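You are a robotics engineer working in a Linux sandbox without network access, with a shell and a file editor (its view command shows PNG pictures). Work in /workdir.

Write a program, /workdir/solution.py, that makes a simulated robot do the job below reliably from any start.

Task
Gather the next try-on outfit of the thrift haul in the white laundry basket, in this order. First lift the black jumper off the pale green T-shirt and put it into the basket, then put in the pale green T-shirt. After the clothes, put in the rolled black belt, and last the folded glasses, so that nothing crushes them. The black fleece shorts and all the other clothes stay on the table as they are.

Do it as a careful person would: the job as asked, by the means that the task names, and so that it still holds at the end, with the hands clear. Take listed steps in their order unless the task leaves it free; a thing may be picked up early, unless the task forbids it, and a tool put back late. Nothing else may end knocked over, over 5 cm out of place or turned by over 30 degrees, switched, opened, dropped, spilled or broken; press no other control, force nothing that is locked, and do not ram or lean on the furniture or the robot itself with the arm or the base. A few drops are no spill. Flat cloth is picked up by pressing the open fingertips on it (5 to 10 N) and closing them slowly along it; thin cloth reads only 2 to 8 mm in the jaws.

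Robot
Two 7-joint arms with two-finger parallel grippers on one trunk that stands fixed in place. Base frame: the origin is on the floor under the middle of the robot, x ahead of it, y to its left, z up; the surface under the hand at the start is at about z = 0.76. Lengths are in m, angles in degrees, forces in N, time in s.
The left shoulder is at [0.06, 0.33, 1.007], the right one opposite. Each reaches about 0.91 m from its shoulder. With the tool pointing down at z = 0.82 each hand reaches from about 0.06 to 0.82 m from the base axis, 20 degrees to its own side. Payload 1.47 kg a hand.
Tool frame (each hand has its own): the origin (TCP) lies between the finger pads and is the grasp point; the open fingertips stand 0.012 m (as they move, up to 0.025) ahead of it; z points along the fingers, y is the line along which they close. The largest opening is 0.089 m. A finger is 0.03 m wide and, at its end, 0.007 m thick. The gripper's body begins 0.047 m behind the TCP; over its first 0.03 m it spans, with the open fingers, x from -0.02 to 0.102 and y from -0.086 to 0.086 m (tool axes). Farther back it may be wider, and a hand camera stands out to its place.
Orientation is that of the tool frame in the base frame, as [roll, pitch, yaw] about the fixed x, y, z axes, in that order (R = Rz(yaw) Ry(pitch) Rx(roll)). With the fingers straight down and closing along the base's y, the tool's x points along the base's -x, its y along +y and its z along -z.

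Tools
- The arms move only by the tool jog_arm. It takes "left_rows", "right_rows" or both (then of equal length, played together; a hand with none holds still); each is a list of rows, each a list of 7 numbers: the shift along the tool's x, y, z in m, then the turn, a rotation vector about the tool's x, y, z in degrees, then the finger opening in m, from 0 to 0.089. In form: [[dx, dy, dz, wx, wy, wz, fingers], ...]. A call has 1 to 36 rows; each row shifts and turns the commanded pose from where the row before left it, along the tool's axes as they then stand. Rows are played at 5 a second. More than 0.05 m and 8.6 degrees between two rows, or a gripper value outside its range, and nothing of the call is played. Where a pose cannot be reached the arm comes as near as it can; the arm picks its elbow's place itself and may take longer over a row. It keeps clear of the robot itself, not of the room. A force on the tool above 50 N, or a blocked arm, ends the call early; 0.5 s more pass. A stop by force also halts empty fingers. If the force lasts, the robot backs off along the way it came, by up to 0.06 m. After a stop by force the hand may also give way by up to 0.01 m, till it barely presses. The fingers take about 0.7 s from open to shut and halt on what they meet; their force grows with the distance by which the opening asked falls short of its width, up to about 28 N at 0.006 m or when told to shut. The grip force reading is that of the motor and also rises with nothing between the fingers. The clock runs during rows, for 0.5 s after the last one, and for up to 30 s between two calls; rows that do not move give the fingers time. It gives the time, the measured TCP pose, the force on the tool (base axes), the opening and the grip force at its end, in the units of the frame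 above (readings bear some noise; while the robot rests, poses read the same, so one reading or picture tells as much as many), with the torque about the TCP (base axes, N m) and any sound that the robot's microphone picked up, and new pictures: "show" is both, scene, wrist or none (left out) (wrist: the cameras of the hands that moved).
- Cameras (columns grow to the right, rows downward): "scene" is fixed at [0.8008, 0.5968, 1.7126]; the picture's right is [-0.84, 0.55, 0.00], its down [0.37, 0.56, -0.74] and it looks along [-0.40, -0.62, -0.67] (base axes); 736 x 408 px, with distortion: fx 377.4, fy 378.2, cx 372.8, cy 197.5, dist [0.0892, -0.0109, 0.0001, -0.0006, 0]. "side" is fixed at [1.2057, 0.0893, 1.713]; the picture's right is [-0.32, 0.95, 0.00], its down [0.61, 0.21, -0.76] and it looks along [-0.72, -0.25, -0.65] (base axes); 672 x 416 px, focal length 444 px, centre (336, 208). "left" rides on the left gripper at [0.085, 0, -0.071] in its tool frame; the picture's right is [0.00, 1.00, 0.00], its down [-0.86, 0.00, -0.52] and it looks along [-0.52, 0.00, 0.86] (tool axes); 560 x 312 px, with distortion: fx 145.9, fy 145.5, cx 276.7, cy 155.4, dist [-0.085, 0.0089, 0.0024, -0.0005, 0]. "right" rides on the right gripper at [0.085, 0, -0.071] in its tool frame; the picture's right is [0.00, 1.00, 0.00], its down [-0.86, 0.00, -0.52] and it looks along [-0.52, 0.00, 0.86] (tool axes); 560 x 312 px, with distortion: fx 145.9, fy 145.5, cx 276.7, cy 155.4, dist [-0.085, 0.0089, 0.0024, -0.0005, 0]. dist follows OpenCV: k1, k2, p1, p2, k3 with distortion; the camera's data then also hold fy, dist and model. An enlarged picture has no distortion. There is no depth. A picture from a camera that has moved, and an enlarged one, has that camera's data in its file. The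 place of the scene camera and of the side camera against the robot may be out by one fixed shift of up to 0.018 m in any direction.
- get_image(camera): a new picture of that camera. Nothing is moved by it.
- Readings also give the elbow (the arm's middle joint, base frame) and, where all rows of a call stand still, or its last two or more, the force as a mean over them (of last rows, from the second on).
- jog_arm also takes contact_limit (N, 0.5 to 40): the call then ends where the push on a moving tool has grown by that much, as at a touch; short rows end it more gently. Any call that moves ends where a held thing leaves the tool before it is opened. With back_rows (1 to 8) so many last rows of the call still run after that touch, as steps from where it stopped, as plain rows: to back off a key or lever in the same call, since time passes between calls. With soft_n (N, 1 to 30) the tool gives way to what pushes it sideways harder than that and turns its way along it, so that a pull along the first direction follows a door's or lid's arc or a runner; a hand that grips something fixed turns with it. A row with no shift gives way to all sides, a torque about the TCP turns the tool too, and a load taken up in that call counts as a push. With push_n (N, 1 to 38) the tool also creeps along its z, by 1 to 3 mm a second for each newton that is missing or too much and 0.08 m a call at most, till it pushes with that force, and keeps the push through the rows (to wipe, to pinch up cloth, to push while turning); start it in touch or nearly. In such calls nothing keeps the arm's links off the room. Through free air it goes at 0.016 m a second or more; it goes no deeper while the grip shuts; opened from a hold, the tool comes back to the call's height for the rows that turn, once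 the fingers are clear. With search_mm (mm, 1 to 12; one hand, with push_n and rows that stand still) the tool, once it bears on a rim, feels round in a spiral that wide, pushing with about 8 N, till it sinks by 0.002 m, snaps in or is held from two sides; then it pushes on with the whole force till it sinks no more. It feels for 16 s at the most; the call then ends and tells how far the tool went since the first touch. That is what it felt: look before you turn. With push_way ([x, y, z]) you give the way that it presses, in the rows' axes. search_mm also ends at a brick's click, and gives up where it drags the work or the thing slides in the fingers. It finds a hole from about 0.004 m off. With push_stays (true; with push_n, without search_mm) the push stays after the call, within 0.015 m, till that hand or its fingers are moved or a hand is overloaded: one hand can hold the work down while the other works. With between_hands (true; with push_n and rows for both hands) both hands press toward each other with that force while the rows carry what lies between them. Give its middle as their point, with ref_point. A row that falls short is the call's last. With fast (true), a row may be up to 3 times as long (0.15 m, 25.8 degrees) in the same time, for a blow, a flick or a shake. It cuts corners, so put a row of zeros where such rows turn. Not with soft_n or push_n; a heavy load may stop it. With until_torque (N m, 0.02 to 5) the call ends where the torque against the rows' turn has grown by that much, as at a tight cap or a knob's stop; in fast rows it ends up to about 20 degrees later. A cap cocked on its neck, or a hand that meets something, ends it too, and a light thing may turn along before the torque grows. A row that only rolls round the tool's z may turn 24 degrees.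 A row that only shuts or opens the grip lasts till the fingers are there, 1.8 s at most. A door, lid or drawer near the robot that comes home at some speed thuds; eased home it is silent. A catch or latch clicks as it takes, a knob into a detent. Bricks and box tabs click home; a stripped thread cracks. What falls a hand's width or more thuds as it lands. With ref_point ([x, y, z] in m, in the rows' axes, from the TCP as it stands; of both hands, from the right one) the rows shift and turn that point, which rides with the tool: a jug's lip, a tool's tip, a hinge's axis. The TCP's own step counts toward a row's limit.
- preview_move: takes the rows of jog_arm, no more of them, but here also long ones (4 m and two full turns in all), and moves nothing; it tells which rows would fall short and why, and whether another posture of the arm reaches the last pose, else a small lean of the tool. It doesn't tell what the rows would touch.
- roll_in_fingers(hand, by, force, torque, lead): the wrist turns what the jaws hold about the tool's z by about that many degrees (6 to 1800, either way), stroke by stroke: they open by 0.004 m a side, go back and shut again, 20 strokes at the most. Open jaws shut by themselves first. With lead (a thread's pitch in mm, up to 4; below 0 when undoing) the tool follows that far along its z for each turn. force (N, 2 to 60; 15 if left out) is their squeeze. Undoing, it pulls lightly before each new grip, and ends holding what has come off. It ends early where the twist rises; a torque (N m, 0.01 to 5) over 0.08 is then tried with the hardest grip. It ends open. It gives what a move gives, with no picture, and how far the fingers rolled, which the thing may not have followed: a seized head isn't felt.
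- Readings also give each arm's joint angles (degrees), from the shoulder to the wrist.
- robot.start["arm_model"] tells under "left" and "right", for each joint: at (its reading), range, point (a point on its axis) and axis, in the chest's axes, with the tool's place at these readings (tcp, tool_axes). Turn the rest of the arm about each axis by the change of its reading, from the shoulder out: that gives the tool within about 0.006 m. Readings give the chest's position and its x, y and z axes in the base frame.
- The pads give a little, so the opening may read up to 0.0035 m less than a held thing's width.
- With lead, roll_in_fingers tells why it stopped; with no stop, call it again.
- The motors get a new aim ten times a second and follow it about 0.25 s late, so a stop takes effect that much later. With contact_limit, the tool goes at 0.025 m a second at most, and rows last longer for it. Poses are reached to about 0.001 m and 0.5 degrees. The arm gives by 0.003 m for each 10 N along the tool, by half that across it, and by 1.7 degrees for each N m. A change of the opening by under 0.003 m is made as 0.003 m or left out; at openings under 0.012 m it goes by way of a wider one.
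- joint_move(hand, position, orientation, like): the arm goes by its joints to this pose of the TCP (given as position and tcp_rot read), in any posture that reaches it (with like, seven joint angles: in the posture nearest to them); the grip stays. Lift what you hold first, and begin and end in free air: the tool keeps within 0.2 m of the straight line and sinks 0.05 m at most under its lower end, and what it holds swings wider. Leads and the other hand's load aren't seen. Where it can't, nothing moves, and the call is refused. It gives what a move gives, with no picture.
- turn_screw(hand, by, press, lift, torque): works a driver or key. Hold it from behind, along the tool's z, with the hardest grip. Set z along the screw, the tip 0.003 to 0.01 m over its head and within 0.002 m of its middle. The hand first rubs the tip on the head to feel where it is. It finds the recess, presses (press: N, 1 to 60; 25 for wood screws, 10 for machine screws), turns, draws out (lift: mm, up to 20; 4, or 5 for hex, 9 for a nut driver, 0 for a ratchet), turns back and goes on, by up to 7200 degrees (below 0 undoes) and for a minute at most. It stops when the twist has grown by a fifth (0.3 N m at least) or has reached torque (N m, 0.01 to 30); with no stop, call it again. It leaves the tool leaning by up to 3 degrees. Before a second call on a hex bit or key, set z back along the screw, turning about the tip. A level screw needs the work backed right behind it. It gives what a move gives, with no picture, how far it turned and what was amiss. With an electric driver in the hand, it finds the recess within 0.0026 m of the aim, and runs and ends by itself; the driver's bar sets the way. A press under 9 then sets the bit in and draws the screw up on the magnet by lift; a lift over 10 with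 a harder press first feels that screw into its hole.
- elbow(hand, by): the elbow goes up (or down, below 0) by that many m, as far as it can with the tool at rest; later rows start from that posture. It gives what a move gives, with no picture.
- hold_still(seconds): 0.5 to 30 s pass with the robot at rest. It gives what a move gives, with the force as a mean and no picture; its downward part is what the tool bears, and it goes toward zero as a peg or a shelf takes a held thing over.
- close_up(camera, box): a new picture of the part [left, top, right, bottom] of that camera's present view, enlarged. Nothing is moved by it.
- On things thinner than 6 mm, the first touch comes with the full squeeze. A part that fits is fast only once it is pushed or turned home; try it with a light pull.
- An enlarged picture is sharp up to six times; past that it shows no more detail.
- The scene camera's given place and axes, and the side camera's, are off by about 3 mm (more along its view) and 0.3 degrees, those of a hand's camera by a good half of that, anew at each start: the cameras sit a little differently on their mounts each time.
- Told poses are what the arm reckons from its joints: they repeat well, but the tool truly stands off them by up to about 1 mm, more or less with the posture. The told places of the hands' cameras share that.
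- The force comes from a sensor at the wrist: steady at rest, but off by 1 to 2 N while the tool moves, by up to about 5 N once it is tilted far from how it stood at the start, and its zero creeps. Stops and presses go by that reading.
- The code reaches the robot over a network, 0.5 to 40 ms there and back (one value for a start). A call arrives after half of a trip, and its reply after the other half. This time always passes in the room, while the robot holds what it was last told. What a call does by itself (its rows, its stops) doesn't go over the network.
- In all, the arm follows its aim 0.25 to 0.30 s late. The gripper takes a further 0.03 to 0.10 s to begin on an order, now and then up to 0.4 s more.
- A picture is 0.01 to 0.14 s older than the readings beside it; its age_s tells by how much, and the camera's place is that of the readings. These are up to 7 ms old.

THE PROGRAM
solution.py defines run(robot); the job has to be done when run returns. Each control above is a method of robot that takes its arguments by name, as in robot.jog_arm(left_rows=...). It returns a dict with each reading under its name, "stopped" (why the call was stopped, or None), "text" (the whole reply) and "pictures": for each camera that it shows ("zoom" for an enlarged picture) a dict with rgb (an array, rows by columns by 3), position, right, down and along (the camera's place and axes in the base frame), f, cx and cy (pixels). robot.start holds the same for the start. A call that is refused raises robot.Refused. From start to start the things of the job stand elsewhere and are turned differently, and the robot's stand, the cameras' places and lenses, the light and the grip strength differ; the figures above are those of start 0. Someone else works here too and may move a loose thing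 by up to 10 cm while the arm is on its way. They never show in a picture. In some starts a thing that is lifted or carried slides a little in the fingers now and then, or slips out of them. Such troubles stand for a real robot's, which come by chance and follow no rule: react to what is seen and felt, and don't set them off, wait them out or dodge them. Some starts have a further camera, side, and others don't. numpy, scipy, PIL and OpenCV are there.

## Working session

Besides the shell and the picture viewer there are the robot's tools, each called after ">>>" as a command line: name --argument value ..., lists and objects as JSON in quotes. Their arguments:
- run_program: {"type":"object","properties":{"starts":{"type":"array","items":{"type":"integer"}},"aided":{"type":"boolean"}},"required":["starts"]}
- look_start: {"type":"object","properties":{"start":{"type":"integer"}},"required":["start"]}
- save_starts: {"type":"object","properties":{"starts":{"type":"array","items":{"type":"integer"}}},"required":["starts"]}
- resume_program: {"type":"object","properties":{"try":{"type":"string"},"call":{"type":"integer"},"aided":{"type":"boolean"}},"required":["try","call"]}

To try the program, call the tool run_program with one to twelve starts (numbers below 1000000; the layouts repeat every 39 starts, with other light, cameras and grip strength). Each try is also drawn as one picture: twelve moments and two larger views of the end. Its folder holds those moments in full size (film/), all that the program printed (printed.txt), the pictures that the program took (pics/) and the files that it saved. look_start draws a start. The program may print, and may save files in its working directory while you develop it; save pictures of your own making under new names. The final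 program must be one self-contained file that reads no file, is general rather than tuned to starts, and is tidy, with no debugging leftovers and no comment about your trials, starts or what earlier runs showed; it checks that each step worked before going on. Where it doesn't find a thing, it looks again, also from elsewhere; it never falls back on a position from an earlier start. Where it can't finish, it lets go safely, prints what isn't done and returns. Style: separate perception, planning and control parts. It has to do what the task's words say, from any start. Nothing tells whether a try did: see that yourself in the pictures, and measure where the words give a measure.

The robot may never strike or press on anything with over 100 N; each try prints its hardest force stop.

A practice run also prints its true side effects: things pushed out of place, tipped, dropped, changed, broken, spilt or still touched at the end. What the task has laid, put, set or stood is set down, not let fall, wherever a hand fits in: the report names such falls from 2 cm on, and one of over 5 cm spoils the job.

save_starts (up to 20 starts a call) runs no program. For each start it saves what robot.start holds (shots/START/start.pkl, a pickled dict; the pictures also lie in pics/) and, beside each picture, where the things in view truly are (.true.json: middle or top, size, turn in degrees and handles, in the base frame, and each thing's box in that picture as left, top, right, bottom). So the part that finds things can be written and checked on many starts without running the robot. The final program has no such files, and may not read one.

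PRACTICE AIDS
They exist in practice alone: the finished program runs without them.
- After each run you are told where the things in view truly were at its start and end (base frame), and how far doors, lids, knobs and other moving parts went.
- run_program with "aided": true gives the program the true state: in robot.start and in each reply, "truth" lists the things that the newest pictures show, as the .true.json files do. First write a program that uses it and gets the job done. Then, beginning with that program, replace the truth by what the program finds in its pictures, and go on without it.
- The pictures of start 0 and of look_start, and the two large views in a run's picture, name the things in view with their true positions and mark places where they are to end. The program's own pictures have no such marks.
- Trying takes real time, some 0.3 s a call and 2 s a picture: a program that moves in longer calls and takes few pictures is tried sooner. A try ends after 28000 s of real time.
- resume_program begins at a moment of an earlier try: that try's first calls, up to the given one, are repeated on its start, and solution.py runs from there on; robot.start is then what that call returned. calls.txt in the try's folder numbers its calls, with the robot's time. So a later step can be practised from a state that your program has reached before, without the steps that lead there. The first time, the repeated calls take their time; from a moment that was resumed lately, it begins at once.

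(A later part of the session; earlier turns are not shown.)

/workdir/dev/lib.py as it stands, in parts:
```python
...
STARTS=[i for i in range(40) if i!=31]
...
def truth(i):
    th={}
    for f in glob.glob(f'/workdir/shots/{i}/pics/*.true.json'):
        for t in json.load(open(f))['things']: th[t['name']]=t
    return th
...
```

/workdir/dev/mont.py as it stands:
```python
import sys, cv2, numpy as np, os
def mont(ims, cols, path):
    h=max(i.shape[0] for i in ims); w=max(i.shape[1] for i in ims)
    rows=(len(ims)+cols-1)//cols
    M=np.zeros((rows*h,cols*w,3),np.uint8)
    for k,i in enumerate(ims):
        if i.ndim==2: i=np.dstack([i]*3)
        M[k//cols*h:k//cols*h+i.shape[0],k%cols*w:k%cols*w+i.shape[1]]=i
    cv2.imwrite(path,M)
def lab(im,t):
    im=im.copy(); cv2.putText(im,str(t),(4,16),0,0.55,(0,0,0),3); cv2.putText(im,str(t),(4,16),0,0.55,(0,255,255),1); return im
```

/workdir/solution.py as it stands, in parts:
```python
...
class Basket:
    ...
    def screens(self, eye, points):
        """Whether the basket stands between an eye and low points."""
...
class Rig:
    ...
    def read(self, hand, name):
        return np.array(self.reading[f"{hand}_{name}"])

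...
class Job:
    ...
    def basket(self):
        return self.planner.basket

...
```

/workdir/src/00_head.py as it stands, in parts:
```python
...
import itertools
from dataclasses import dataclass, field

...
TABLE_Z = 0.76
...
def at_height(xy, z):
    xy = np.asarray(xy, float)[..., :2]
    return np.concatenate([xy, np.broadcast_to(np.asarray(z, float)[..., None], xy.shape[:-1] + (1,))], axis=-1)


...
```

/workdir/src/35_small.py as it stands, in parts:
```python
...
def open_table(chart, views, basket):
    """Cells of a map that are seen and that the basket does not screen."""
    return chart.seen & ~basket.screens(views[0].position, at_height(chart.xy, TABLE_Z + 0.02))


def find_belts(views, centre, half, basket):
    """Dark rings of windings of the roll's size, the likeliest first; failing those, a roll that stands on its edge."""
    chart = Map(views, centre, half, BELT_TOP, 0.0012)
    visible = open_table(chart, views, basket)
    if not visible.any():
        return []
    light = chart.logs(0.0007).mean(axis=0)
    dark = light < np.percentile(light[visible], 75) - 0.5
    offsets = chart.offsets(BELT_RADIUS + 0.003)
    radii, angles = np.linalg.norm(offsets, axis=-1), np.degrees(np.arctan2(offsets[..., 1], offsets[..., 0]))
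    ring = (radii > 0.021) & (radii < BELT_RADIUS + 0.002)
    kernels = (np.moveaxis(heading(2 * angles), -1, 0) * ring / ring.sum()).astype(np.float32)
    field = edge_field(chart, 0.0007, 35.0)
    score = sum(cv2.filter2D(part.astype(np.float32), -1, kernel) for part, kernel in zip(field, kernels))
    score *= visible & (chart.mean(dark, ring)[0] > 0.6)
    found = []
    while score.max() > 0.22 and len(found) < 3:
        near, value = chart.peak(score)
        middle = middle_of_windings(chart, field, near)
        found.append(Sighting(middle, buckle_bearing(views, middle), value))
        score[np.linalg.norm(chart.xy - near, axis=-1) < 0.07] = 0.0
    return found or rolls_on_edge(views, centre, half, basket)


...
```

```bash
cd /workdir; cat src/70_job.py; cat dev/spy.py dev/trace.py dev/lib.py dev/m.py dev/gaps.py
```

```text
# ---------------------------------------------------------------------------
# The job
# ---------------------------------------------------------------------------

@dataclass
class Garment:
    name: str
    colour: str
    find: object       # (view, basket) -> pinches
    hang: float        # how far it may hang under the fingers
    press: float


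@dataclass
class Item:
    name: str
    find: object       # (views, centre, half, basket) -> sightings
    grasps: object     # sighting -> grasps
    period: float      # the turn after which it looks the same
    settle: float      # the force with which it is bedded on the clothes


class Moved(Trouble):
    """A thing is no longer where the plan has it."""


class Job:
    """Takes the four steps in their order; each looks, acts, checks, and tries anew where it failed."""

    ATTEMPTS = 9
    LOOK_Z = TABLE_Z + 0.17
    LAST_LOOK_Z = TABLE_Z + 0.075
    TABLE_PARTS = (("left", (0.42, 0.14)), ("right", (0.40, -0.05)), ("left", (0.36, 0.36)),
                   ("left", (0.66, 0.20)), ("right", (0.62, -0.30)), ("right", (0.34, -0.50)))

    def __init__(self, robot):
        self.rig = Rig(robot)
        self.arms = {hand: Arm(self.rig, hand) for hand in HANDS}
        self.planner = Planner(self.rig.models)
        self.pile = Pile()
        self.first_views = self.rig.first_views()
        self.known_table = np.empty((0, 2))
        self.free_table = np.empty((0, 2))
        self.taken = []            # where small things lie in the basket, in the basket's own axes

    @property
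    def basket(self):
        return self.planner.basket

    def run(self):
        """Does the steps in their order; gives the names of the things that are not in the basket."""
        steps = [(self.gather_garment, Garment("black jumper", "black", self.pile.jumper, 0.55, 9.0)),
                 (self.gather_garment, Garment("pale green T-shirt", "green", self.pile.t_shirt, 0.45, 8.0)),
                 (self.gather_item, Item("rolled belt", find_belts, grasps_of_belt, 360.0, 5.0)),
                 (self.gather_item, Item("folded glasses", find_glasses, grasps_of_glasses, 180.0, 3.0))]
        done = 0
        try:
            if self.locate_basket():
                while done < len(steps) and steps[done][0](steps[done][1]):
                    done += 1
        except (Trouble, self.rig.robot.Refused) as trouble:
            print(f"Had to stop: {trouble}")
        self.clear_hands()
        return [thing.name for _, thing in steps[done:]]

    # -- travelling -----------------------------------------------------------

    def clear_rim(self, arm):
        if arm.point[2] < HOVER_Z - 0.01:
            arm.rise(HOVER_Z)

    def travel(self, arm, stance, load=()):
        """Rises over the rim, then goes over to a stance that is itself above the rim."""
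        self.clear_rim(arm)
        goal = arm.model.upright_joints(stance.point, stance.lean, stance.roll)
        if np.abs(goal - arm.joints).max() < 1.5:
            return
        way = np.linspace(arm.joints, goal, 25)
        too_near = self.basket and self.planner.joint_clearance(arm.hand, way, load).min() < Planner.MARGIN
        if too_near or not arm.swing(stance):
            arm.glide(stance)
            arm.straighten()

    def hover(self, arm, stance, load=()):
        self.travel(arm, arm.model.stance(at_height(stance.point, HOVER_Z), stance.lean, stance.roll), load)

    def rest(self, hand):
        arm = self.arms[hand]
        self.clear_rim(arm)
        if np.abs(arm.joints - REST_JOINTS[hand]).max() > 8 and not arm.swing_to_joints(REST_JOINTS[hand]):
            arm.glide(arm.model.stance(arm.model.forward(REST_JOINTS[hand])[0][0], 20.0, 0.0))

    def take_turn(self, hand):
        """Sends the other hand out of the way and gives the one whose turn it is."""
        self.rest(OTHER[hand])
        return self.arms[hand]

    def look_at(self, hand, xy, z=TABLE_Z, height=1.34):
        self.travel(self.take_turn(hand), self.planner.viewpoint(hand, at_height(xy, z), height))

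    def let_go(self, arm, home=None):
        """Sets down what a hand still holds, where it came from if that can be reached, and lifts the open hand."""
        try:
            if arm.holding and home is not None and distance(arm.point, home.point) > 0.03:
                self.hover(arm, home)
        except Trouble:
            pass
        try:
            if arm.holding:
                arm.feel_down(TABLE_Z + 0.015, 4.0)
        except Trouble:
            pass
        arm.set_jaws(WIDE_OPEN, rows=2)
        self.clear_rim(arm)

    def clear_hands(self):
        for hand in sorted(HANDS, key=lambda each: self.arms[each].point[2]):
            try:
                if self.arms[hand].opening < WIDE_OPEN:
                    self.let_go(self.arms[hand])
                self.clear_rim(self.arms[hand])
            except (Trouble, self.rig.robot.Refused) as trouble:
                print(f"The {hand} hand could not be taken clear: {trouble}")

    # -- the basket -----------------------------------------------------------

    def locate_basket(self):
        views = list(self.first_views.values())
        for hand, xy in (("right", (0.5, -0.35)), ("right", (0.5, -0.65)), ("left", (0.55, 0.1)), (None, None)):
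            basket, fit = find_basket(views, np.array([0.55, -0.2]), 0.6)
            if fit > 0.45:
                self.planner.basket = basket
                return True
            if hand:
                self.look_at(hand, xy, Basket.RIM_Z, 1.42)
                views = list(self.rig.all_views().values())
        return False

    def watch_basket(self, views=None):
        """Fits the basket anew; tells whether it has been moved."""
        basket, fit = find_basket(list((views or self.rig.all_views()).values()), self.basket.centre, 0.14)
        moved = fit > 0.4 and (distance(basket.centre, self.basket.centre) > 0.025
                               or abs(wrapped(basket.yaw - self.basket.yaw, 180.0)) > 6)
        if moved or fit > 0.6:
            self.planner.basket = Basket(basket.centre, self.basket.yaw + wrapped(basket.yaw - self.basket.yaw, 180.0))
        return moved

    # -- the clothes ----------------------------------------------------------

    def gather_garment(self, garment):
        pinches = garment.find(self.first_views["left"], self.basket) if self.pile.place is None else []
        for _ in range(self.ATTEMPTS):
            pinches = pinches or self.search_garment(garment)
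            plan = self.planner.garment(pinches, garment.hang)
            if plan is None:
                return False
            arm, pinches = self.take_turn(plan.hand), []
            try:
                self.pinch_up(arm, plan, garment)
            except Trouble:
                self.let_go(arm)
                if plan.take.point[2] < Basket.RIM_Z:
                    continue
            try:
                if arm.holding:
                    self.lay_in_basket(arm, plan, garment)
            except Trouble:
                self.let_go(arm, plan.take)
            inside, pinches = self.inspect_basket(plan.hand, garment)
            if inside and not pinches:
                return True
        return False

    def search_garment(self, garment):
        known = [] if self.pile.place is None else [("left", self.pile.place - [0.08, 0.0])]
        for hand, xy in known + list(self.TABLE_PARTS):
            self.look_at(hand, xy)
            pinches = garment.find(self.rig.view(hand), self.basket)
            if pinches:
                return pinches
        return []

    def pinch_up(self, arm, plan, garment):
        take = plan.take
        on_rim = take.point[2] > Basket.RIM_Z
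        self.hover(arm, take)
        if not on_rim and not covers(self.rig.view(arm.hand), take.point, garment.colour):
            self.pile.forget_if_untouched()
            raise Moved(f"the {garment.name} is not under the hand")
        arm.glide(Stance(take.point + 0.06 * UP, take.lean, take.roll))
        if not arm.feel_down(Basket.RIM_Z - 0.01 if on_rim else TABLE_Z + 0.004, 3.0):
            raise Trouble("the fingertips felt nothing")
        self.pile.touched = True
        arm.pinch_cloth(5.0 if on_rim else garment.press)
        arm.rise(arm.point[2] + 0.12, step=0.02)

    def lay_in_basket(self, arm, plan, garment):
        model, entry, put = arm.model, plan.entry, plan.put
        arm.rise(min(max(TABLE_Z + garment.hang + 0.05, arm.point[2]), model.ceiling(arm.point)), step=0.03)
        angle, out, _ = model.polar(arm.point)
        arm.glide(model.stance(model.place(angle, min(out, model.polar(entry.point)[1]), entry.point[2])), step=0.03)
        views = self.rig.all_views()
        if garment.colour == "black" and self.pile.t_shirt_gone(views.values(), self.basket):
            raise Trouble("the T-shirt has come up with the jumper")
        if self.watch_basket(views):
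            entry, put = self.laying(arm, garment)
        arm.glide(entry, step=0.03)
        arm.glide(model.stance(at_height(put.point, HOVER_Z + 0.04), put.lean, put.roll), step=0.03)
        arm.straighten()
        if self.watch_basket():
            entry, put = self.laying(arm, garment)
            arm.glide(entry, step=0.03)
            arm.glide(model.stance(at_height(put.point, HOVER_Z + 0.04), put.lean, put.roll), step=0.03)
        arm.glide(model.stance(at_height(put.point, Basket.RIM_Z - 0.07), put.lean, put.roll), step=0.03)
        arm.feel(put, 4.0)
        arm.set_jaws(WIDE_OPEN)
        self.clear_rim(arm)

    def laying(self, arm, garment):
        laying = self.planner.laying(arm.hand, garment.hang)
        if laying is None:
            raise Moved("the basket is out of this hand's reach")
        return laying[:2]

    def inspect_basket(self, hand, garment):
        """Whether a garment shows in the basket, and pinches on what of it lies over the rim."""
        self.look_at(hand, self.basket.centre, Basket.RIM_Z - 0.05, 1.38)
        views = self.rig.all_views()
        self.watch_basket(views)
        area, over_rim = cloth_in_basket(views[hand], self.basket, garment.colour)
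        return area > 0.008, over_rim

    # -- the belt and the glasses ---------------------------------------------

    def gather_item(self, item):
        place, false_leads = None, []
        for _ in range(self.ATTEMPTS):
            thing = self.search_item(item, place, false_leads)
            if thing is None:
                return False
            place = thing.xy
            plan = self.planner.small_thing(thing, item.grasps(thing), self.taken_places(), self.free_table)
            if plan is None:
                false_leads.append(thing.xy)
                continue
            arm = self.take_turn(plan.hand)
            try:
                if not self.home_in(arm, plan, item, thing):
                    false_leads.append(thing.xy)
                    raise Moved(f"the {item.name} is not under the hand")
                false_leads = []
                if plan.kind == "drag":
                    self.drag(arm, plan)
                else:
                    self.pick_up(arm, plan)
                    plan = self.set_down(arm, plan, item)
                place = plan.put.point[:2]
                if plan.kind == "basket":
                    self.taken.append(self.basket.to_local(place))
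                    return True
            except Slipped:
                place = arm.point[:2]
                self.let_go(arm)
                if self.basket.outside(place, Basket.MOUTH) < -0.04:
                    self.taken.append(self.basket.to_local(place))
                    return True
            except Trouble:
                self.let_go(arm, plan.take)
        return False

    def taken_places(self):
        return [self.basket.to_base(local) for local in self.taken]

    def search_item(self, item, place, false_leads):
        """Looks where the thing was last, then at one part of the table after the other."""
        known = [] if place is None else [(hand, place) for hand in (HANDS if place[1] > -0.1 else HANDS[::-1])]
        for hand, xy in known[:1] + list(self.TABLE_PARTS[:1]) + known[1:] + list(self.TABLE_PARTS[1:]):
            self.look_at(hand, xy)
            views = self.rig.sharp_views(hand, xy, 0.40, 2)
            self.watch_basket({hand: views[0], **{camera: self.rig.view(camera) for camera in self.rig.cameras
                                                  if camera != hand}})
            for thing in item.find(views, xy, 0.45, self.basket):
                if all(distance(thing.xy, lead) > 0.04 for lead in false_leads):
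                    self.free_table = free_places(views[0], np.vstack([self.pile.outline, thing.xy]), self.basket)
                    return thing
        return None

    def home_in(self, arm, plan, item, thing):
        """Comes down over a thing in two stages and fits the plan to it; tells whether the thing is there at all."""
        self.hover(arm, plan.take)
        planned = thing.xy
        for z in (self.LOOK_Z, self.LAST_LOOK_Z, self.LAST_LOOK_Z, self.LAST_LOOK_Z):
            aim = plan.take.point + (0.0 if plan.grasp is None or plan.grasp.lead_in is None else plan.grasp.lead_in)
            arm.glide(arm.model.stance(at_height(aim, z + 0.04 * thing.on_edge), plan.take.lean, plan.take.roll), 0.03)
            views = self.rig.sharp_views(arm.hand, thing.xy, 0.12, 1) if z == self.LOOK_Z else [self.rig.view(arm.hand)]
            fresh = min(item.find(views, thing.xy, 0.22, self.basket), key=lambda each: distance(each.xy, thing.xy),
                        default=None)
            if fresh is None:
                if z == self.LOOK_Z:
                    return False
                raise Moved(f"the {item.name} is no longer under the hand")
            turn = wrapped(fresh.angle - thing.angle, 180.0) if z == self.LOOK_Z else 0.0
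            flipped = z == self.LOOK_Z and abs(wrapped(fresh.angle - thing.angle, item.period)) > 30
            if distance(fresh.xy, planned) > 0.03 or flipped or fresh.on_edge != thing.on_edge:
                raise Moved(f"the {item.name} lies otherwise than planned")
            settled = z < self.LOOK_Z and distance(fresh.xy, thing.xy) < 0.004
            self.planner.follow(plan, thing.xy, fresh.xy, turn)
            thing = Sighting(fresh.xy, thing.angle + turn, on_edge=thing.on_edge)
            if settled:
                return True
        raise Moved(f"the {item.name} does not lie still")

    def drag(self, arm, plan):
        arm.set_jaws(0.02)
        if not arm.feel(Stance(plan.take.point - 0.02 * UP, plan.take.lean, plan.take.roll), 2.5):
            raise Trouble("the fingertips felt nothing")
        arm.draw(plan.put, 5.0)
        arm.rise(arm.point[2] + 0.05, step=0.015)
        self.let_go(arm)

    def pick_up(self, arm, plan):
        take, lead_in = plan.take, plan.grasp.lead_in
        first = take if lead_in is None else Stance(take.point + lead_in, take.lean, take.roll)
        arm.glide(Stance(at_height(first.point, arm.point[2]), take.lean, take.roll), step=0.01)
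        if arm.feel(first, 3.0) and arm.point[2] > take.point[2] + 0.008:
            raise Trouble("a finger came down on the thing")
        if lead_in is not None:
            arm.set_jaws(0.075, rows=2)
            arm.set_jaws(WIDE_OPEN)
            arm.glide(take, step=0.006)
        arm.grip(*plan.grasp.widths)
        arm.rise(arm.point[2] + 0.05, step=0.015)

    def set_down(self, arm, plan, item):
        """Carries a thing over, beds it down and frees the fingers; gives the plan that it came to follow."""
        load = self.planner.load_in_tool(arm.hand, plan.take, plan.grasp)
        for _ in range(3):
            self.hover(arm, plan.put, load)
            if plan.kind == "basket" and self.watch_basket():
                plan = self.replan(plan)
                continue
            put = plan.put
            if plan.kind == "relay":
                arm.glide(Stance(plan.take.point[2] * UP + at_height(put.point, 0.025), put.lean, put.roll), step=0.03)
            else:
                arm.glide(arm.model.stance(at_height(put.point, Basket.RIM_Z + 0.02), put.lean, put.roll), step=0.03)
            if not arm.feel(Stance(at_height(put.point, TABLE_Z + 0.012), put.lean, put.roll), item.settle):
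                raise Trouble("nothing took the weight")
            if plan.kind == "basket" and self.watch_basket():
                plan = self.replan(plan)
                continue
            self.release(arm, plan)
            return plan
        raise Moved("the basket does not stand still")

    def replan(self, plan):
        held = (plan.hand, plan.take, plan.grasp, 0.0)
        plan = self.planner.setting(*held, self.taken_places()) or self.planner.relay(*held, self.free_table)
        if plan is None:
            raise Moved("the basket is out of this hand's reach")
        return plan

    def release(self, arm, plan):
        arm.set_jaws(min(arm.width + 0.03, WIDE_OPEN), rows=3)
        if plan.grasp.lead_in is not None:
            back = self.rig.models[arm.hand].orientation(plan.take.point, plan.take.lean, plan.take.roll).T @ plan.grasp.lead_in
            arm.shift(0.7 * arm.tool @ back + 0.004 * UP, step=0.006)
        arm.rise(arm.point[2] + 0.06, step=0.012)
        self.clear_rim(arm)
        arm.opening = WIDE_OPEN


def run(robot):
    left_out = Job(robot).run()
    print("Not in the basket: " + ", ".join(left_out) + "." if left_out else "All four things are in the basket.")


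import json
class Spy:
    """dev only: logs every call, with the truth where given"""
    def __init__(self, robot):
        self._r = robot; self.start = robot.start; self.Refused = robot.Refused; self.n = 0
        self.truth = {t['name']: t for t in robot.start.get('truth', [])}
        self.f = open('calls.jsonl', 'w'); self.logf = open('log.txt', 'w')
    def log(self, *a): print(self.n, *a, file=self.logf, flush=True)
    def __getattr__(self, name):
        def call(**k):
            self.n += 1
            try: r = getattr(self._r, name)(**k)
            except self.Refused as e:
                self.log('REFUSED', name, str(e)[:200]); raise
            for t in r.get('truth', []): self.truth[t['name']] = t
            d = {a: b for a, b in r.items() if a not in ('pictures', 'text')}
            d.update(n=self.n, tool=name, args={a: b for a, b in k.items() if 'rows' not in a})
            print(json.dumps(d, default=lambda o: np.asarray(o).tolist()), file=self.f, flush=True)
            if r.get('stopped') and 'changed by as much' not in r['stopped']: self.log('STOPPED', r['stopped'])
            for a in r:
                if 'reach' in a or 'sound' in a or 'short' in a: self.log('NOTE', a, r[a])
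            return r
        return call


# ---- dev tracing ----
import functools, time as _time
def _short(x):
    if isinstance(x, (float, np.floating)): return '%.3f' % x
    if isinstance(x, np.ndarray): return str(np.round(x, 3).tolist()) if x.size < 5 else 'arr%d' % len(x)
    if isinstance(x, Stance): return '(%s l%.0f r%.0f)' % (_short(x.point), x.lean, x.roll)
    if isinstance(x, Plan): return 'Plan(%s %s %s->%s c%.1f)' % (x.hand, x.kind, _short(x.take), _short(x.put), x.cost)
    if isinstance(x, Sighting): return 'S(%s %.0f s%.2f%s)' % (_short(x.xy), x.angle, x.score, ' EDGE' * x.on_edge)
    if isinstance(x, Basket): return 'B(%s %.1f)' % (_short(x.centre), x.yaw)
    if isinstance(x, Pinch): return 'P(%s %.0f)' % (_short(x.point), x.closing)
    if isinstance(x, (list, tuple)): return '[' + ' '.join(_short(y) for y in x[:3]) + (' ..%d' % len(x) if len(x) > 3 else '') + ']'
    return str(x)
SPY = []
def _traced(owner, name, after=None):
    f = owner[name] if isinstance(owner, dict) else getattr(owner, name)
    @functools.wraps(f)
    def g(*a, **k):
        try: r = f(*a, **k)
        except Trouble as e:
            SPY[0].log('!!', name, type(e).__name__, e); raise
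        SPY[0].log(name, _short(r) if r is not None else '', after(*a) if after else ''); return r
    if isinstance(owner, dict): owner[name] = g
    else: setattr(owner, name, g)
def _arm(a, *r): return '%s %s w%.4f F%.1f t%.0f' % (a.hand[0], _short(a.point), a.width, a.rig.read(a.hand, 'wrist_force')[2], a.rig.reading['clock'])
def _tr(n):
    t = SPY[0].truth.get(n)
    return '' if t is None else 'T(%s %s tilt %s)' % (t['centre'], t.get('yaw'), t.get('tilt'))
for _n in ('find_basket', 'cloth_in_basket', 'covers', 'free_places'): _traced(globals(), _n)
_traced(globals(), 'find_belts', lambda *a: _tr('rolled belt')); _traced(globals(), 'find_glasses', lambda *a: _tr('folded glasses'))
for _n in ('jumper', 't_shirt', 't_shirt_gone'): _traced(Pile, _n)
for _n in ('garment', 'small_thing'): _traced(Planner, _n)
for _n in ('feel', 'grip', 'pinch_cloth', 'set_jaws', 'draw'): _traced(Arm, _n, _arm)
for _n in ('pinch_up', 'lay_in_basket', 'home_in', 'pick_up', 'drag', 'let_go'): _traced(Job, _n, lambda j, a, *r: _arm(a))
_traced(Job, 'set_down', lambda j, a, p, it: _tr(it.name))
for _n in ('gather_garment', 'gather_item'): _traced(Job, _n, lambda j, it: it.name)
_run = run
def run(robot):
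    SPY.append(Spy(robot)); _run(SPY[0])
import glob, pickle, json, sys, os
sys.path.insert(0,'/workdir/dev')
from mont import *
for f in sorted(glob.glob('/workdir/src/*.py')): exec(compile(open(f).read(), f, 'exec'))
STARTS=[i for i in range(40) if i!=31]
def shot(i): return pickle.load(open(f'/workdir/shots/{i}/start.pkl','rb'))
def truth(i):
    th={}
    for f in glob.glob(f'/workdir/shots/{i}/pics/*.true.json'):
        for t in json.load(open(f))['things']: th[t['name']]=t
    return th
def load_pic(path):
    d=json.load(open(path[:-4]+'.json')); d['rgb']=cv2.imread(path)[...,::-1].copy(); return d
def mkview(pic, cam, rd, models):
    v=View(pic, cam in HANDS)
    for h in HANDS:
        m=models[h]; c=m.spheres(np.array(rd[h+'_joint angles']))[0]; k=(m.sphere_link<(5 if h==cam else 9))
        v.hide_spheres(c[k], m.sphere_radius[k]+0.008)
        if h==cam: v.hide_gripper(np.array(rd[h+'_position']), Rotation.from_euler('xyz',rd[h+'_tcp_rot'],degrees=True).as_matrix(), rd[h+'_opening'])
    return v
def start_views(i):
    s=shot(i); models={h:ArmModel(h,s) for h in HANDS}
    return {c:mkview(p,c,s,models) for c,p in s['pictures'].items()}
def u8(a): return np.clip(a,0,255).astype('u1')
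def show_map(ch, img=None):
    im=u8(ch.rgb[...,::-1]*(0.4+0.6*ch.seen[...,None])) if img is None else u8(img)
    return np.ascontiguousarray(im[::-1,::-1])
def cell(ch,p): n=ch.xy.shape[0]-1; c=(np.asarray(p)[:2]-ch.xy[0,0])/ch.pitch; return (int(round(n-c[1])),int(round(n-c[0])))
def tb(T): b=T['laundry basket']; return Basket(np.array(b['centre'][:2]),b['yaw'])
def ring(t): return np.array(t['centre'][:2])-.018*heading(t['yaw'])
"""m.py DIR cols width names... -> out/a.png"""
import sys, os; sys.path.insert(0,'/workdir/dev')
from mont import *
import glob
d=sys.argv[1]; cols=int(sys.argv[2]); w=int(sys.argv[3])
if os.path.exists('/workdir/out/a.png'): os.remove('/workdir/out/a.png')
fs=[f for n in sys.argv[4:] for f in sorted(glob.glob(f'{d}/{n}*.png'))]
ims=[]
for f in fs:
    im=cv2.imread(f); ims.append(lab(cv2.resize(im,(w,int(w*im.shape[0]/im.shape[1])),interpolation=cv2.INTER_AREA),os.path.basename(f)[:-4]))
mont(ims,cols,'/workdir/out/a.png'); print(len(fs))
"""gaps.py RUNDIR... : least model gap arm<->true basket per move (end poses + straight joint line), basket motion"""
import sys; sys.path.insert(0,'/workdir/dev')
from lib import *
for rd in sys.argv[1:]:
    i=int(rd.rstrip('/').split('start')[-1])%39; s=shot(i); M={h:ArmModel(h,s) for h in HANDS}; B=tb(truth(i)); P=Planner(M,B)
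    last=None; out=[]
    for l in open(rd+'/calls.jsonl'):
        d=json.loads(l)
        for t in d.get('truth',[]):
            if 'basket' in t['name'] and (distance(t['centre'],P.basket.centre)>.003):
                out.append('n%d BASKET->%s %s'%(d['n'],t['centre'][:2],t['yaw'])); P.basket=Basket(np.array(t['centre'][:2]),t['yaw'])
        if 'left_position' not in d: continue
        for h in HANDS:
            j=np.array(d[h+'_joint angles'])
            if last is None or np.abs(j-last[h+'_joint angles']).max()>2:
                way=np.linspace(last[h+'_joint angles'],j,20) if last and d['tool']=='joint_move' else j[None]
                g=P.joint_clearance(h,way)
                if g.min()<.012: out.append('n%d %s %s gap %.3f end %.3f %s %s'%(d['n'],d['tool'],h,g.min(),g[-1],d[h+'_position'],j.round().tolist()))
        last=d
    print(rd,*out,sep='\n  ')
```

```bash
cd /workdir; python3 - <<'E'
import sys; sys.path.insert(0,'dev')
from lib import *
for i in STARTS:
    T=truth(i)
    print(i, *['%s %s'%(n[:6], np.round(T[n]['centre'][:2],2)) for n in ('rolled belt','folded glasses','laundry basket') if n in T], round(T['laundry basket']['yaw']))
print(T.keys())
E
```

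```text
0 rolled [0.33 0.1 ] folded [0.37 0.37] laundr [ 0.44 -0.37] 105
1 rolled [ 0.32 -0.11] folded [0.31 0.16] laundr [ 0.46 -0.68] 2
2 rolled [0.44 0.04] folded [0.44 0.34] laundr [ 0.65 -0.4 ] 89
3 rolled [ 0.36 -0.02] folded [0.48 0.39] laundr [ 0.49 -0.39] -11
4 rolled [0.25 0.05] folded [0.36 0.51] laundr [ 0.39 -0.42] -86
5 rolled [0.33 0.06] folded [0.53 0.4 ] laundr [ 0.46 -0.41] 105
6 rolled [0.28 0.04] folded [0.4  0.34] laundr [ 0.39 -0.39] -99
7 rolled [0.29 0.12] folded [0.34 0.38] laundr [ 0.45 -0.3 ] 176
8 rolled [0.33 0.12] folded [0.31 0.37] laundr [ 0.65 -0.36] 135
9 rolled [0.31 0.08] folded [0.32 0.26] laundr [ 0.53 -0.42] -98
10 rolled [0.3  0.18] folded [0.39 0.42] laundr [ 0.51 -0.22] 7
11 rolled [0.31 0.21] folded [0.32 0.43] laundr [ 0.47 -0.32] -6
12 rolled [0.27 0.19] folded [0.27 0.43] laundr [ 0.4  -0.32] -71
13 rolled [0.24 0.14] folded [0.34 0.45] laundr [ 0.37 -0.24] -86
14 rolled [0.26 0.11] folded [0.31 0.44] laundr [ 0.52 -0.31] -170
15 rolled [0.25 0.11] folded [0.51 0.42] laundr [ 0.47 -0.3 ] -7
16 rolled [ 0.28 -0.01] folded [0.28 0.27] laundr [ 0.38 -0.41] -83
17 rolled [0.29 0.15] folded [0.25 0.35] laundr [ 0.44 -0.27] -173
18 rolled [0.3 0.1] folded [0.33 0.31] laundr [ 0.47 -0.37] 104
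19 rolled [0.29 0.02] folded [0.25 0.39] laundr [ 0.45 -0.39] -78
20 rolled [0.26 0.12] folded [0.31 0.28] laundr [ 0.45 -0.28] -7
21 rolled [0.25 0.32] folded [0.31 0.46] laundr [ 0.39 -0.26] 92
22 rolled [ 0.4  -0.02] folded [0.47 0.43] laundr [ 0.42 -0.42] -99
23 rolled [0.3  0.06] folded [0.28 0.22] laundr [ 0.39 -0.41] -97
24 rolled [0.37 0.01] folded [0.32 0.37] laundr [ 0.4  -0.41] 84
25 rolled [0.24 0.18] folded [0.24 0.34] laundr [ 0.52 -0.28] -175
26 rolled [ 0.42 -0.05] folded [0.41 0.17] laundr [ 0.63 -0.58] -98
27 rolled [0.32 0.04] folded [0.32 0.35] laundr [ 0.46 -0.36] 97
28 rolled [ 0.36 -0.16] folded [0.38 0.27] laundr [ 0.53 -0.67] 95
29 rolled [0.36 0.15] folded [0.28 0.44] laundr [ 0.48 -0.3 ] 176
30 rolled [0.26 0.2 ] folded [0.3  0.42] laundr [ 0.4  -0.35] 85
32 rolled [0.24 0.01] folded [0.38 0.31] laundr [ 0.38 -0.4 ] 85
33 rolled [0.25 0.07] folded [0.26 0.22] laundr [ 0.46 -0.32] 174
34 rolled [0.31 0.2 ] folded [0.31 0.45] laundr [ 0.51 -0.27] -179
35 rolled [0.3  0.32] folded [0.52 0.5 ] laundr [ 0.5  -0.34] 175
36 rolled [0.25 0.12] folded [0.28 0.42] laundr [ 0.54 -0.3 ] 176
37 rolled [0.28 0.06] folded [0.36 0.2 ] laundr [ 0.42 -0.67] -98
38 rolled [ 0.47 -0.01] folded [0.49 0.31] laundr [ 0.74 -0.41] -3
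39 rolled [0.33 0.1 ] folded [0.37 0.37] laundr [ 0.44 -0.37] 105
dict_keys(['black jumper', 'laundry basket', 'pale green T-shirt', 'rolled belt', 'folded glasses'])
```

```bash
cd /workdir; python3 - <<'E'
import re
p='src/35_small.py'; s=open(p).read()
s=s.replace('while score.max() > 0.22 and','while score.max() > 0.33 and')
s=s.replace('''    """Cells of a map that are seen and that the basket does not screen."""
    return chart.seen & ~basket.screens(views[0].position, at_height(chart.xy, TABLE_Z + 0.02))''','''    """Cells of a map that are seen, that lie in front of the robot and that the basket does not screen."""
    screened = basket.screens(views[0].position, at_height(chart.xy, TABLE_Z + 0.02))
    return chart.seen & (chart.xy[..., 0] > 0.15) & ~screened''')
open(p,'w').write(s)
p='src/00_head.py'; s=open(p).read()
s=s.replace('from dataclasses import dataclass, field','from dataclasses import dataclass')
open(p,'w').write(s)
E
cat src/*.py dev/spy.py dev/trace.py > solution.py; python3 -c "import solution"
```

```text
(no output)
```

>>> run_program --starts '[0,13,16,2,35,32]' --aided true

```text
start 0: the program ran to its end; ended at 229 s after 168 calls; force stops 0; side effects: none; picture: runs/011_start0/film.png
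truly, at the start (base frame, m): black jumper middle [0.657, 0.122, 0.787], its own corners (two of the hem, then the upper outer ends) [[0.67, 0.183, 0.787], [0.651, 0.198, 0.788], [0.475, 0.215, 0.775], [0.867, 0.196, 0.767]], the middle of its top edge [0.676, 0.229, 0.789], 37% lying open; laundry basket middle [0.44, -0.367, 0.895], turned 105.0 degrees; pale green T-shirt middle [0.609, 0.18, 0.769], its own corners (two of the hem, then the upper outer ends) [[0.762, 0.118, 0.762], [0.766, 0.123, 0.763], [0.708, 0.113, 0.764], [0.705, 0.111, 0.766]], the middle of its top edge [0.725, 0.322, 0.781], 33% lying open; rolled belt middle [0.33, 0.101, 0.779], turned 90.0 degrees; folded glasses middle [0.373, 0.366, 0.781], turned 166.0 degrees
truly, at the end (base frame, m): black jumper middle [0.422, -0.337, 0.793], its own corners (two of the hem, then the upper outer ends) [[0.493, -0.301, 0.797], [0.473, -0.3, 0.792], [0.379, -0.161, 0.775], [0.514, -0.36, 0.766]], the middle of its top edge [0.5, -0.251, 0.767], 26% lying open; laundry basket middle [0.44, -0.367, 0.895], turned 105.0 degrees; pale green T-shirt middle [0.472, -0.278, 0.834], its own corners (two of the hem, then the upper outer ends) [[0.434, -0.285, 0.817], [0.405, -0.265, 0.826], [0.568, -0.351, 0.817], [0.419, -0.308, 0.848]], the middle of its top edge [0.544, -0.39, 0.889], 22% lying open; rolled belt middle [0.367, -0.281, 0.849], turned 70.0 degrees; folded glasses middle [0.542, -0.46, 0.812], turned 159.0 degrees
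All four things are in the basket.

start 13: the program ran to its end; ended at 253 s after 192 calls; force stops 0; side effects: none; picture: runs/011_start13/film.png
truly, at the start (base frame, m): black jumper middle [0.607, 0.222, 0.787], its own corners (two of the hem, then the upper outer ends) [[0.62, 0.283, 0.787], [0.601, 0.298, 0.788], [0.425, 0.315, 0.775], [0.817, 0.295, 0.767]], the middle of its top edge [0.626, 0.329, 0.789], 37% lying open; laundry basket middle [0.369, -0.242, 0.895], turned -86.0 degrees; pale green T-shirt middle [0.559, 0.28, 0.769], its own corners (two of the hem, then the upper outer ends) [[0.712, 0.218, 0.762], [0.716, 0.222, 0.763], [0.658, 0.213, 0.764], [0.655, 0.21, 0.766]], the middle of its top edge [0.675, 0.422, 0.781], 33% lying open; rolled belt middle [0.243, 0.142, 0.779], turned 96.0 degrees; folded glasses middle [0.343, 0.454, 0.781], turned -12.0 degrees
truly, at the end (base frame, m): black jumper middle [0.372, -0.231, 0.795], its own corners (two of the hem, then the upper outer ends) [[0.434, -0.197, 0.804], [0.408, -0.207, 0.812], [0.32, -0.05, 0.772], [0.49, -0.267, 0.771]], the middle of its top edge [0.425, -0.199, 0.809], 25% lying open; laundry basket middle [0.369, -0.242, 0.895], turned -86.0 degrees; pale green T-shirt middle [0.352, -0.254, 0.848], its own corners (two of the hem, then the upper outer ends) [[0.336, -0.197, 0.845], [0.357, -0.259, 0.836], [0.491, -0.329, 0.817], [0.289, -0.257, 0.873]], the middle of its top edge [0.375, -0.315, 0.838], 24% lying open; rolled belt middle [0.305, -0.44, 0.82], turned -155.0 degrees; folded glasses middle [0.322, -0.074, 0.822], turned -79.0 degrees
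All four things are in the basket.

start 16: the program ran to its end; ended at 271 s after 193 calls; force stops 0; side effects: none; picture: runs/011_start16/film.png
truly, at the start (base frame, m): black jumper middle [0.607, 0.122, 0.787], its own corners (two of the hem, then the upper outer ends) [[0.62, 0.183, 0.787], [0.601, 0.198, 0.788], [0.425, 0.215, 0.775], [0.817, 0.195, 0.767]], the middle of its top edge [0.626, 0.229, 0.789], 37% lying open; laundry basket middle [0.378, -0.413, 0.895], turned -83.0 degrees; pale green T-shirt middle [0.559, 0.18, 0.769], its own corners (two of the hem, then the upper outer ends) [[0.712, 0.118, 0.762], [0.716, 0.122, 0.763], [0.658, 0.113, 0.764], [0.655, 0.11, 0.766]], the middle of its top edge [0.675, 0.322, 0.781], 33% lying open; rolled belt middle [0.279, -0.009, 0.779], turned 46.0 degrees; folded glasses middle [0.278, 0.266, 0.781], turned -92.0 degrees
truly, at the end (base frame, m): black jumper middle [0.361, -0.35, 0.795], its own corners (two of the hem, then the upper outer ends) [[0.454, -0.332, 0.774], [0.421, -0.303, 0.769], [0.338, -0.218, 0.766], [0.463, -0.376, 0.774]], the middle of its top edge [0.478, -0.288, 0.767], 25% lying open; laundry basket middle [0.378, -0.413, 0.895], turned -83.0 degrees; pale green T-shirt middle [0.413, -0.343, 0.836], its own corners (two of the hem, then the upper outer ends) [[0.328, -0.368, 0.845], [0.43, -0.264, 0.802], [0.387, -0.482, 0.812], [0.298, -0.418, 0.85]], the middle of its top edge [0.431, -0.453, 0.817], 27% lying open; rolled belt middle [0.426, -0.497, 0.815], turned 137.0 degrees; folded glasses middle [0.331, -0.236, 0.85], turned 148.0 degrees
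All four things are in the basket.

start 2: the program ran to its end; ended at 247 s after 170 calls; force stops 0; side effects: none; picture: runs/011_start2/film.png
truly, at the start (base frame, m): black jumper middle [0.757, 0.122, 0.787], its own corners (two of the hem, then the upper outer ends) [[0.77, 0.183, 0.787], [0.751, 0.198, 0.788], [0.575, 0.215, 0.775], [0.967, 0.195, 0.767]], the middle of its top edge [0.776, 0.229, 0.789], 37% lying open; laundry basket middle [0.65, -0.398, 0.895], turned 89.0 degrees; pale green T-shirt middle [0.709, 0.18, 0.769], its own corners (two of the hem, then the upper outer ends) [[0.862, 0.118, 0.762], [0.866, 0.122, 0.763], [0.808, 0.113, 0.764], [0.805, 0.11, 0.766]], the middle of its top edge [0.825, 0.322, 0.781], 33% lying open; rolled belt middle [0.437, 0.04, 0.779], turned -158.0 degrees; folded glasses middle [0.436, 0.339, 0.781], turned 129.0 degrees
truly, at the end (base frame, m): black jumper middle [0.606, -0.445, 0.801], its own corners (two of the hem, then the upper outer ends) [[0.613, -0.511, 0.766], [0.637, -0.453, 0.785], [0.61, -0.325, 0.775], [0.659, -0.525, 0.78]], the middle of its top edge [0.751, -0.461, 0.767], 20% lying open; laundry basket middle [0.65, -0.398, 0.895], turned 89.0 degrees; pale green T-shirt middle [0.628, -0.335, 0.82], its own corners (two of the hem, then the upper outer ends) [[0.552, -0.348, 0.889], [0.576, -0.327, 0.829], [0.623, -0.446, 0.871], [0.726, -0.461, 0.788]], the middle of its top edge [0.742, -0.401, 0.793], 24% lying open; rolled belt middle [0.685, -0.446, 0.844], turned 131.0 degrees; folded glasses middle [0.664, -0.309, 0.84], turned -179.0 degrees
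All four things are in the basket.

start 35: the program ran to its end; ended at 445 s after 341 calls; force stops 0; side effects: none; picture: runs/011_start35/film.png
truly, at the start (base frame, m): black jumper middle [0.657, 0.222, 0.787], its own corners (two of the hem, then the upper outer ends) [[0.67, 0.283, 0.787], [0.651, 0.298, 0.788], [0.475, 0.315, 0.775], [0.867, 0.295, 0.767]], the middle of its top edge [0.676, 0.329, 0.789], 37% lying open; laundry basket middle [0.496, -0.339, 0.895], turned 175.0 degrees; pale green T-shirt middle [0.609, 0.28, 0.769], its own corners (two of the hem, then the upper outer ends) [[0.762, 0.218, 0.762], [0.766, 0.222, 0.763], [0.708, 0.213, 0.764], [0.705, 0.21, 0.766]], the middle of its top edge [0.725, 0.422, 0.781], 33% lying open; rolled belt middle [0.301, 0.315, 0.779], turned -90.0 degrees; folded glasses middle [0.519, 0.503, 0.781], turned -46.0 degrees
truly, at the end (base frame, m): black jumper middle [0.412, -0.32, 0.799], its own corners (two of the hem, then the upper outer ends) [[0.472, -0.296, 0.775], [0.45, -0.289, 0.774], [0.418, -0.225, 0.768], [0.531, -0.338, 0.766]], the middle of its top edge [0.496, -0.261, 0.767], 23% lying open; laundry basket middle [0.496, -0.339, 0.895], turned 175.0 degrees; pale green T-shirt middle [0.459, -0.293, 0.842], its own corners (two of the hem, then the upper outer ends) [[0.389, -0.313, 0.848], [0.479, -0.255, 0.766], [0.442, -0.402, 0.835], [0.376, -0.316, 0.862]], the middle of its top edge [0.499, -0.436, 0.84], 22% lying open; rolled belt middle [0.611, -0.337, 0.783], turned -168.0 degrees; folded glasses middle [0.445, -0.348, 0.89], turned -7.0 degrees
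All four things are in the basket.

start 32: the program ran to its end; ended at 248 s after 220 calls; force stops 0; side effects: none; picture: runs/011_start32/film.png
truly, at the start (base frame, m): black jumper middle [0.607, 0.072, 0.787], its own corners (two of the hem, then the upper outer ends) [[0.62, 0.133, 0.787], [0.601, 0.148, 0.788], [0.425, 0.165, 0.775], [0.817, 0.145, 0.767]], the middle of its top edge [0.626, 0.179, 0.789], 37% lying open; laundry basket middle [0.376, -0.4, 0.895], turned 85.0 degrees; pale green T-shirt middle [0.559, 0.13, 0.769], its own corners (two of the hem, then the upper outer ends) [[0.712, 0.068, 0.762], [0.716, 0.072, 0.763], [0.658, 0.063, 0.764], [0.655, 0.06, 0.766]], the middle of its top edge [0.675, 0.272, 0.781], 33% lying open; rolled belt middle [0.239, 0.007, 0.779], turned -93.0 degrees; folded glasses middle [0.385, 0.307, 0.781], turned -177.0 degrees
truly, at the end (base frame, m): black jumper middle [0.379, -0.391, 0.807], its own corners (two of the hem, then the upper outer ends) [[0.359, -0.332, 0.805], [0.386, -0.321, 0.807], [0.259, -0.326, 0.803], [0.452, -0.342, 0.766]], the middle of its top edge [0.4, -0.293, 0.797], 19% lying open; laundry basket middle [0.376, -0.4, 0.895], turned 85.0 degrees; pale green T-shirt middle [0.413, -0.296, 0.85], its own corners (two of the hem, then the upper outer ends) [[0.389, -0.323, 0.823], [0.475, -0.364, 0.835], [0.428, -0.328, 0.871], [0.366, -0.309, 0.889]], the middle of its top edge [0.465, -0.342, 0.892], 19% lying open; rolled belt middle [0.244, 0.004, 0.779], turned -94.0 degrees; folded glasses middle [0.385, 0.307, 0.781], turned -177.0 degrees
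Not in the basket: rolled belt, folded glasses.
```

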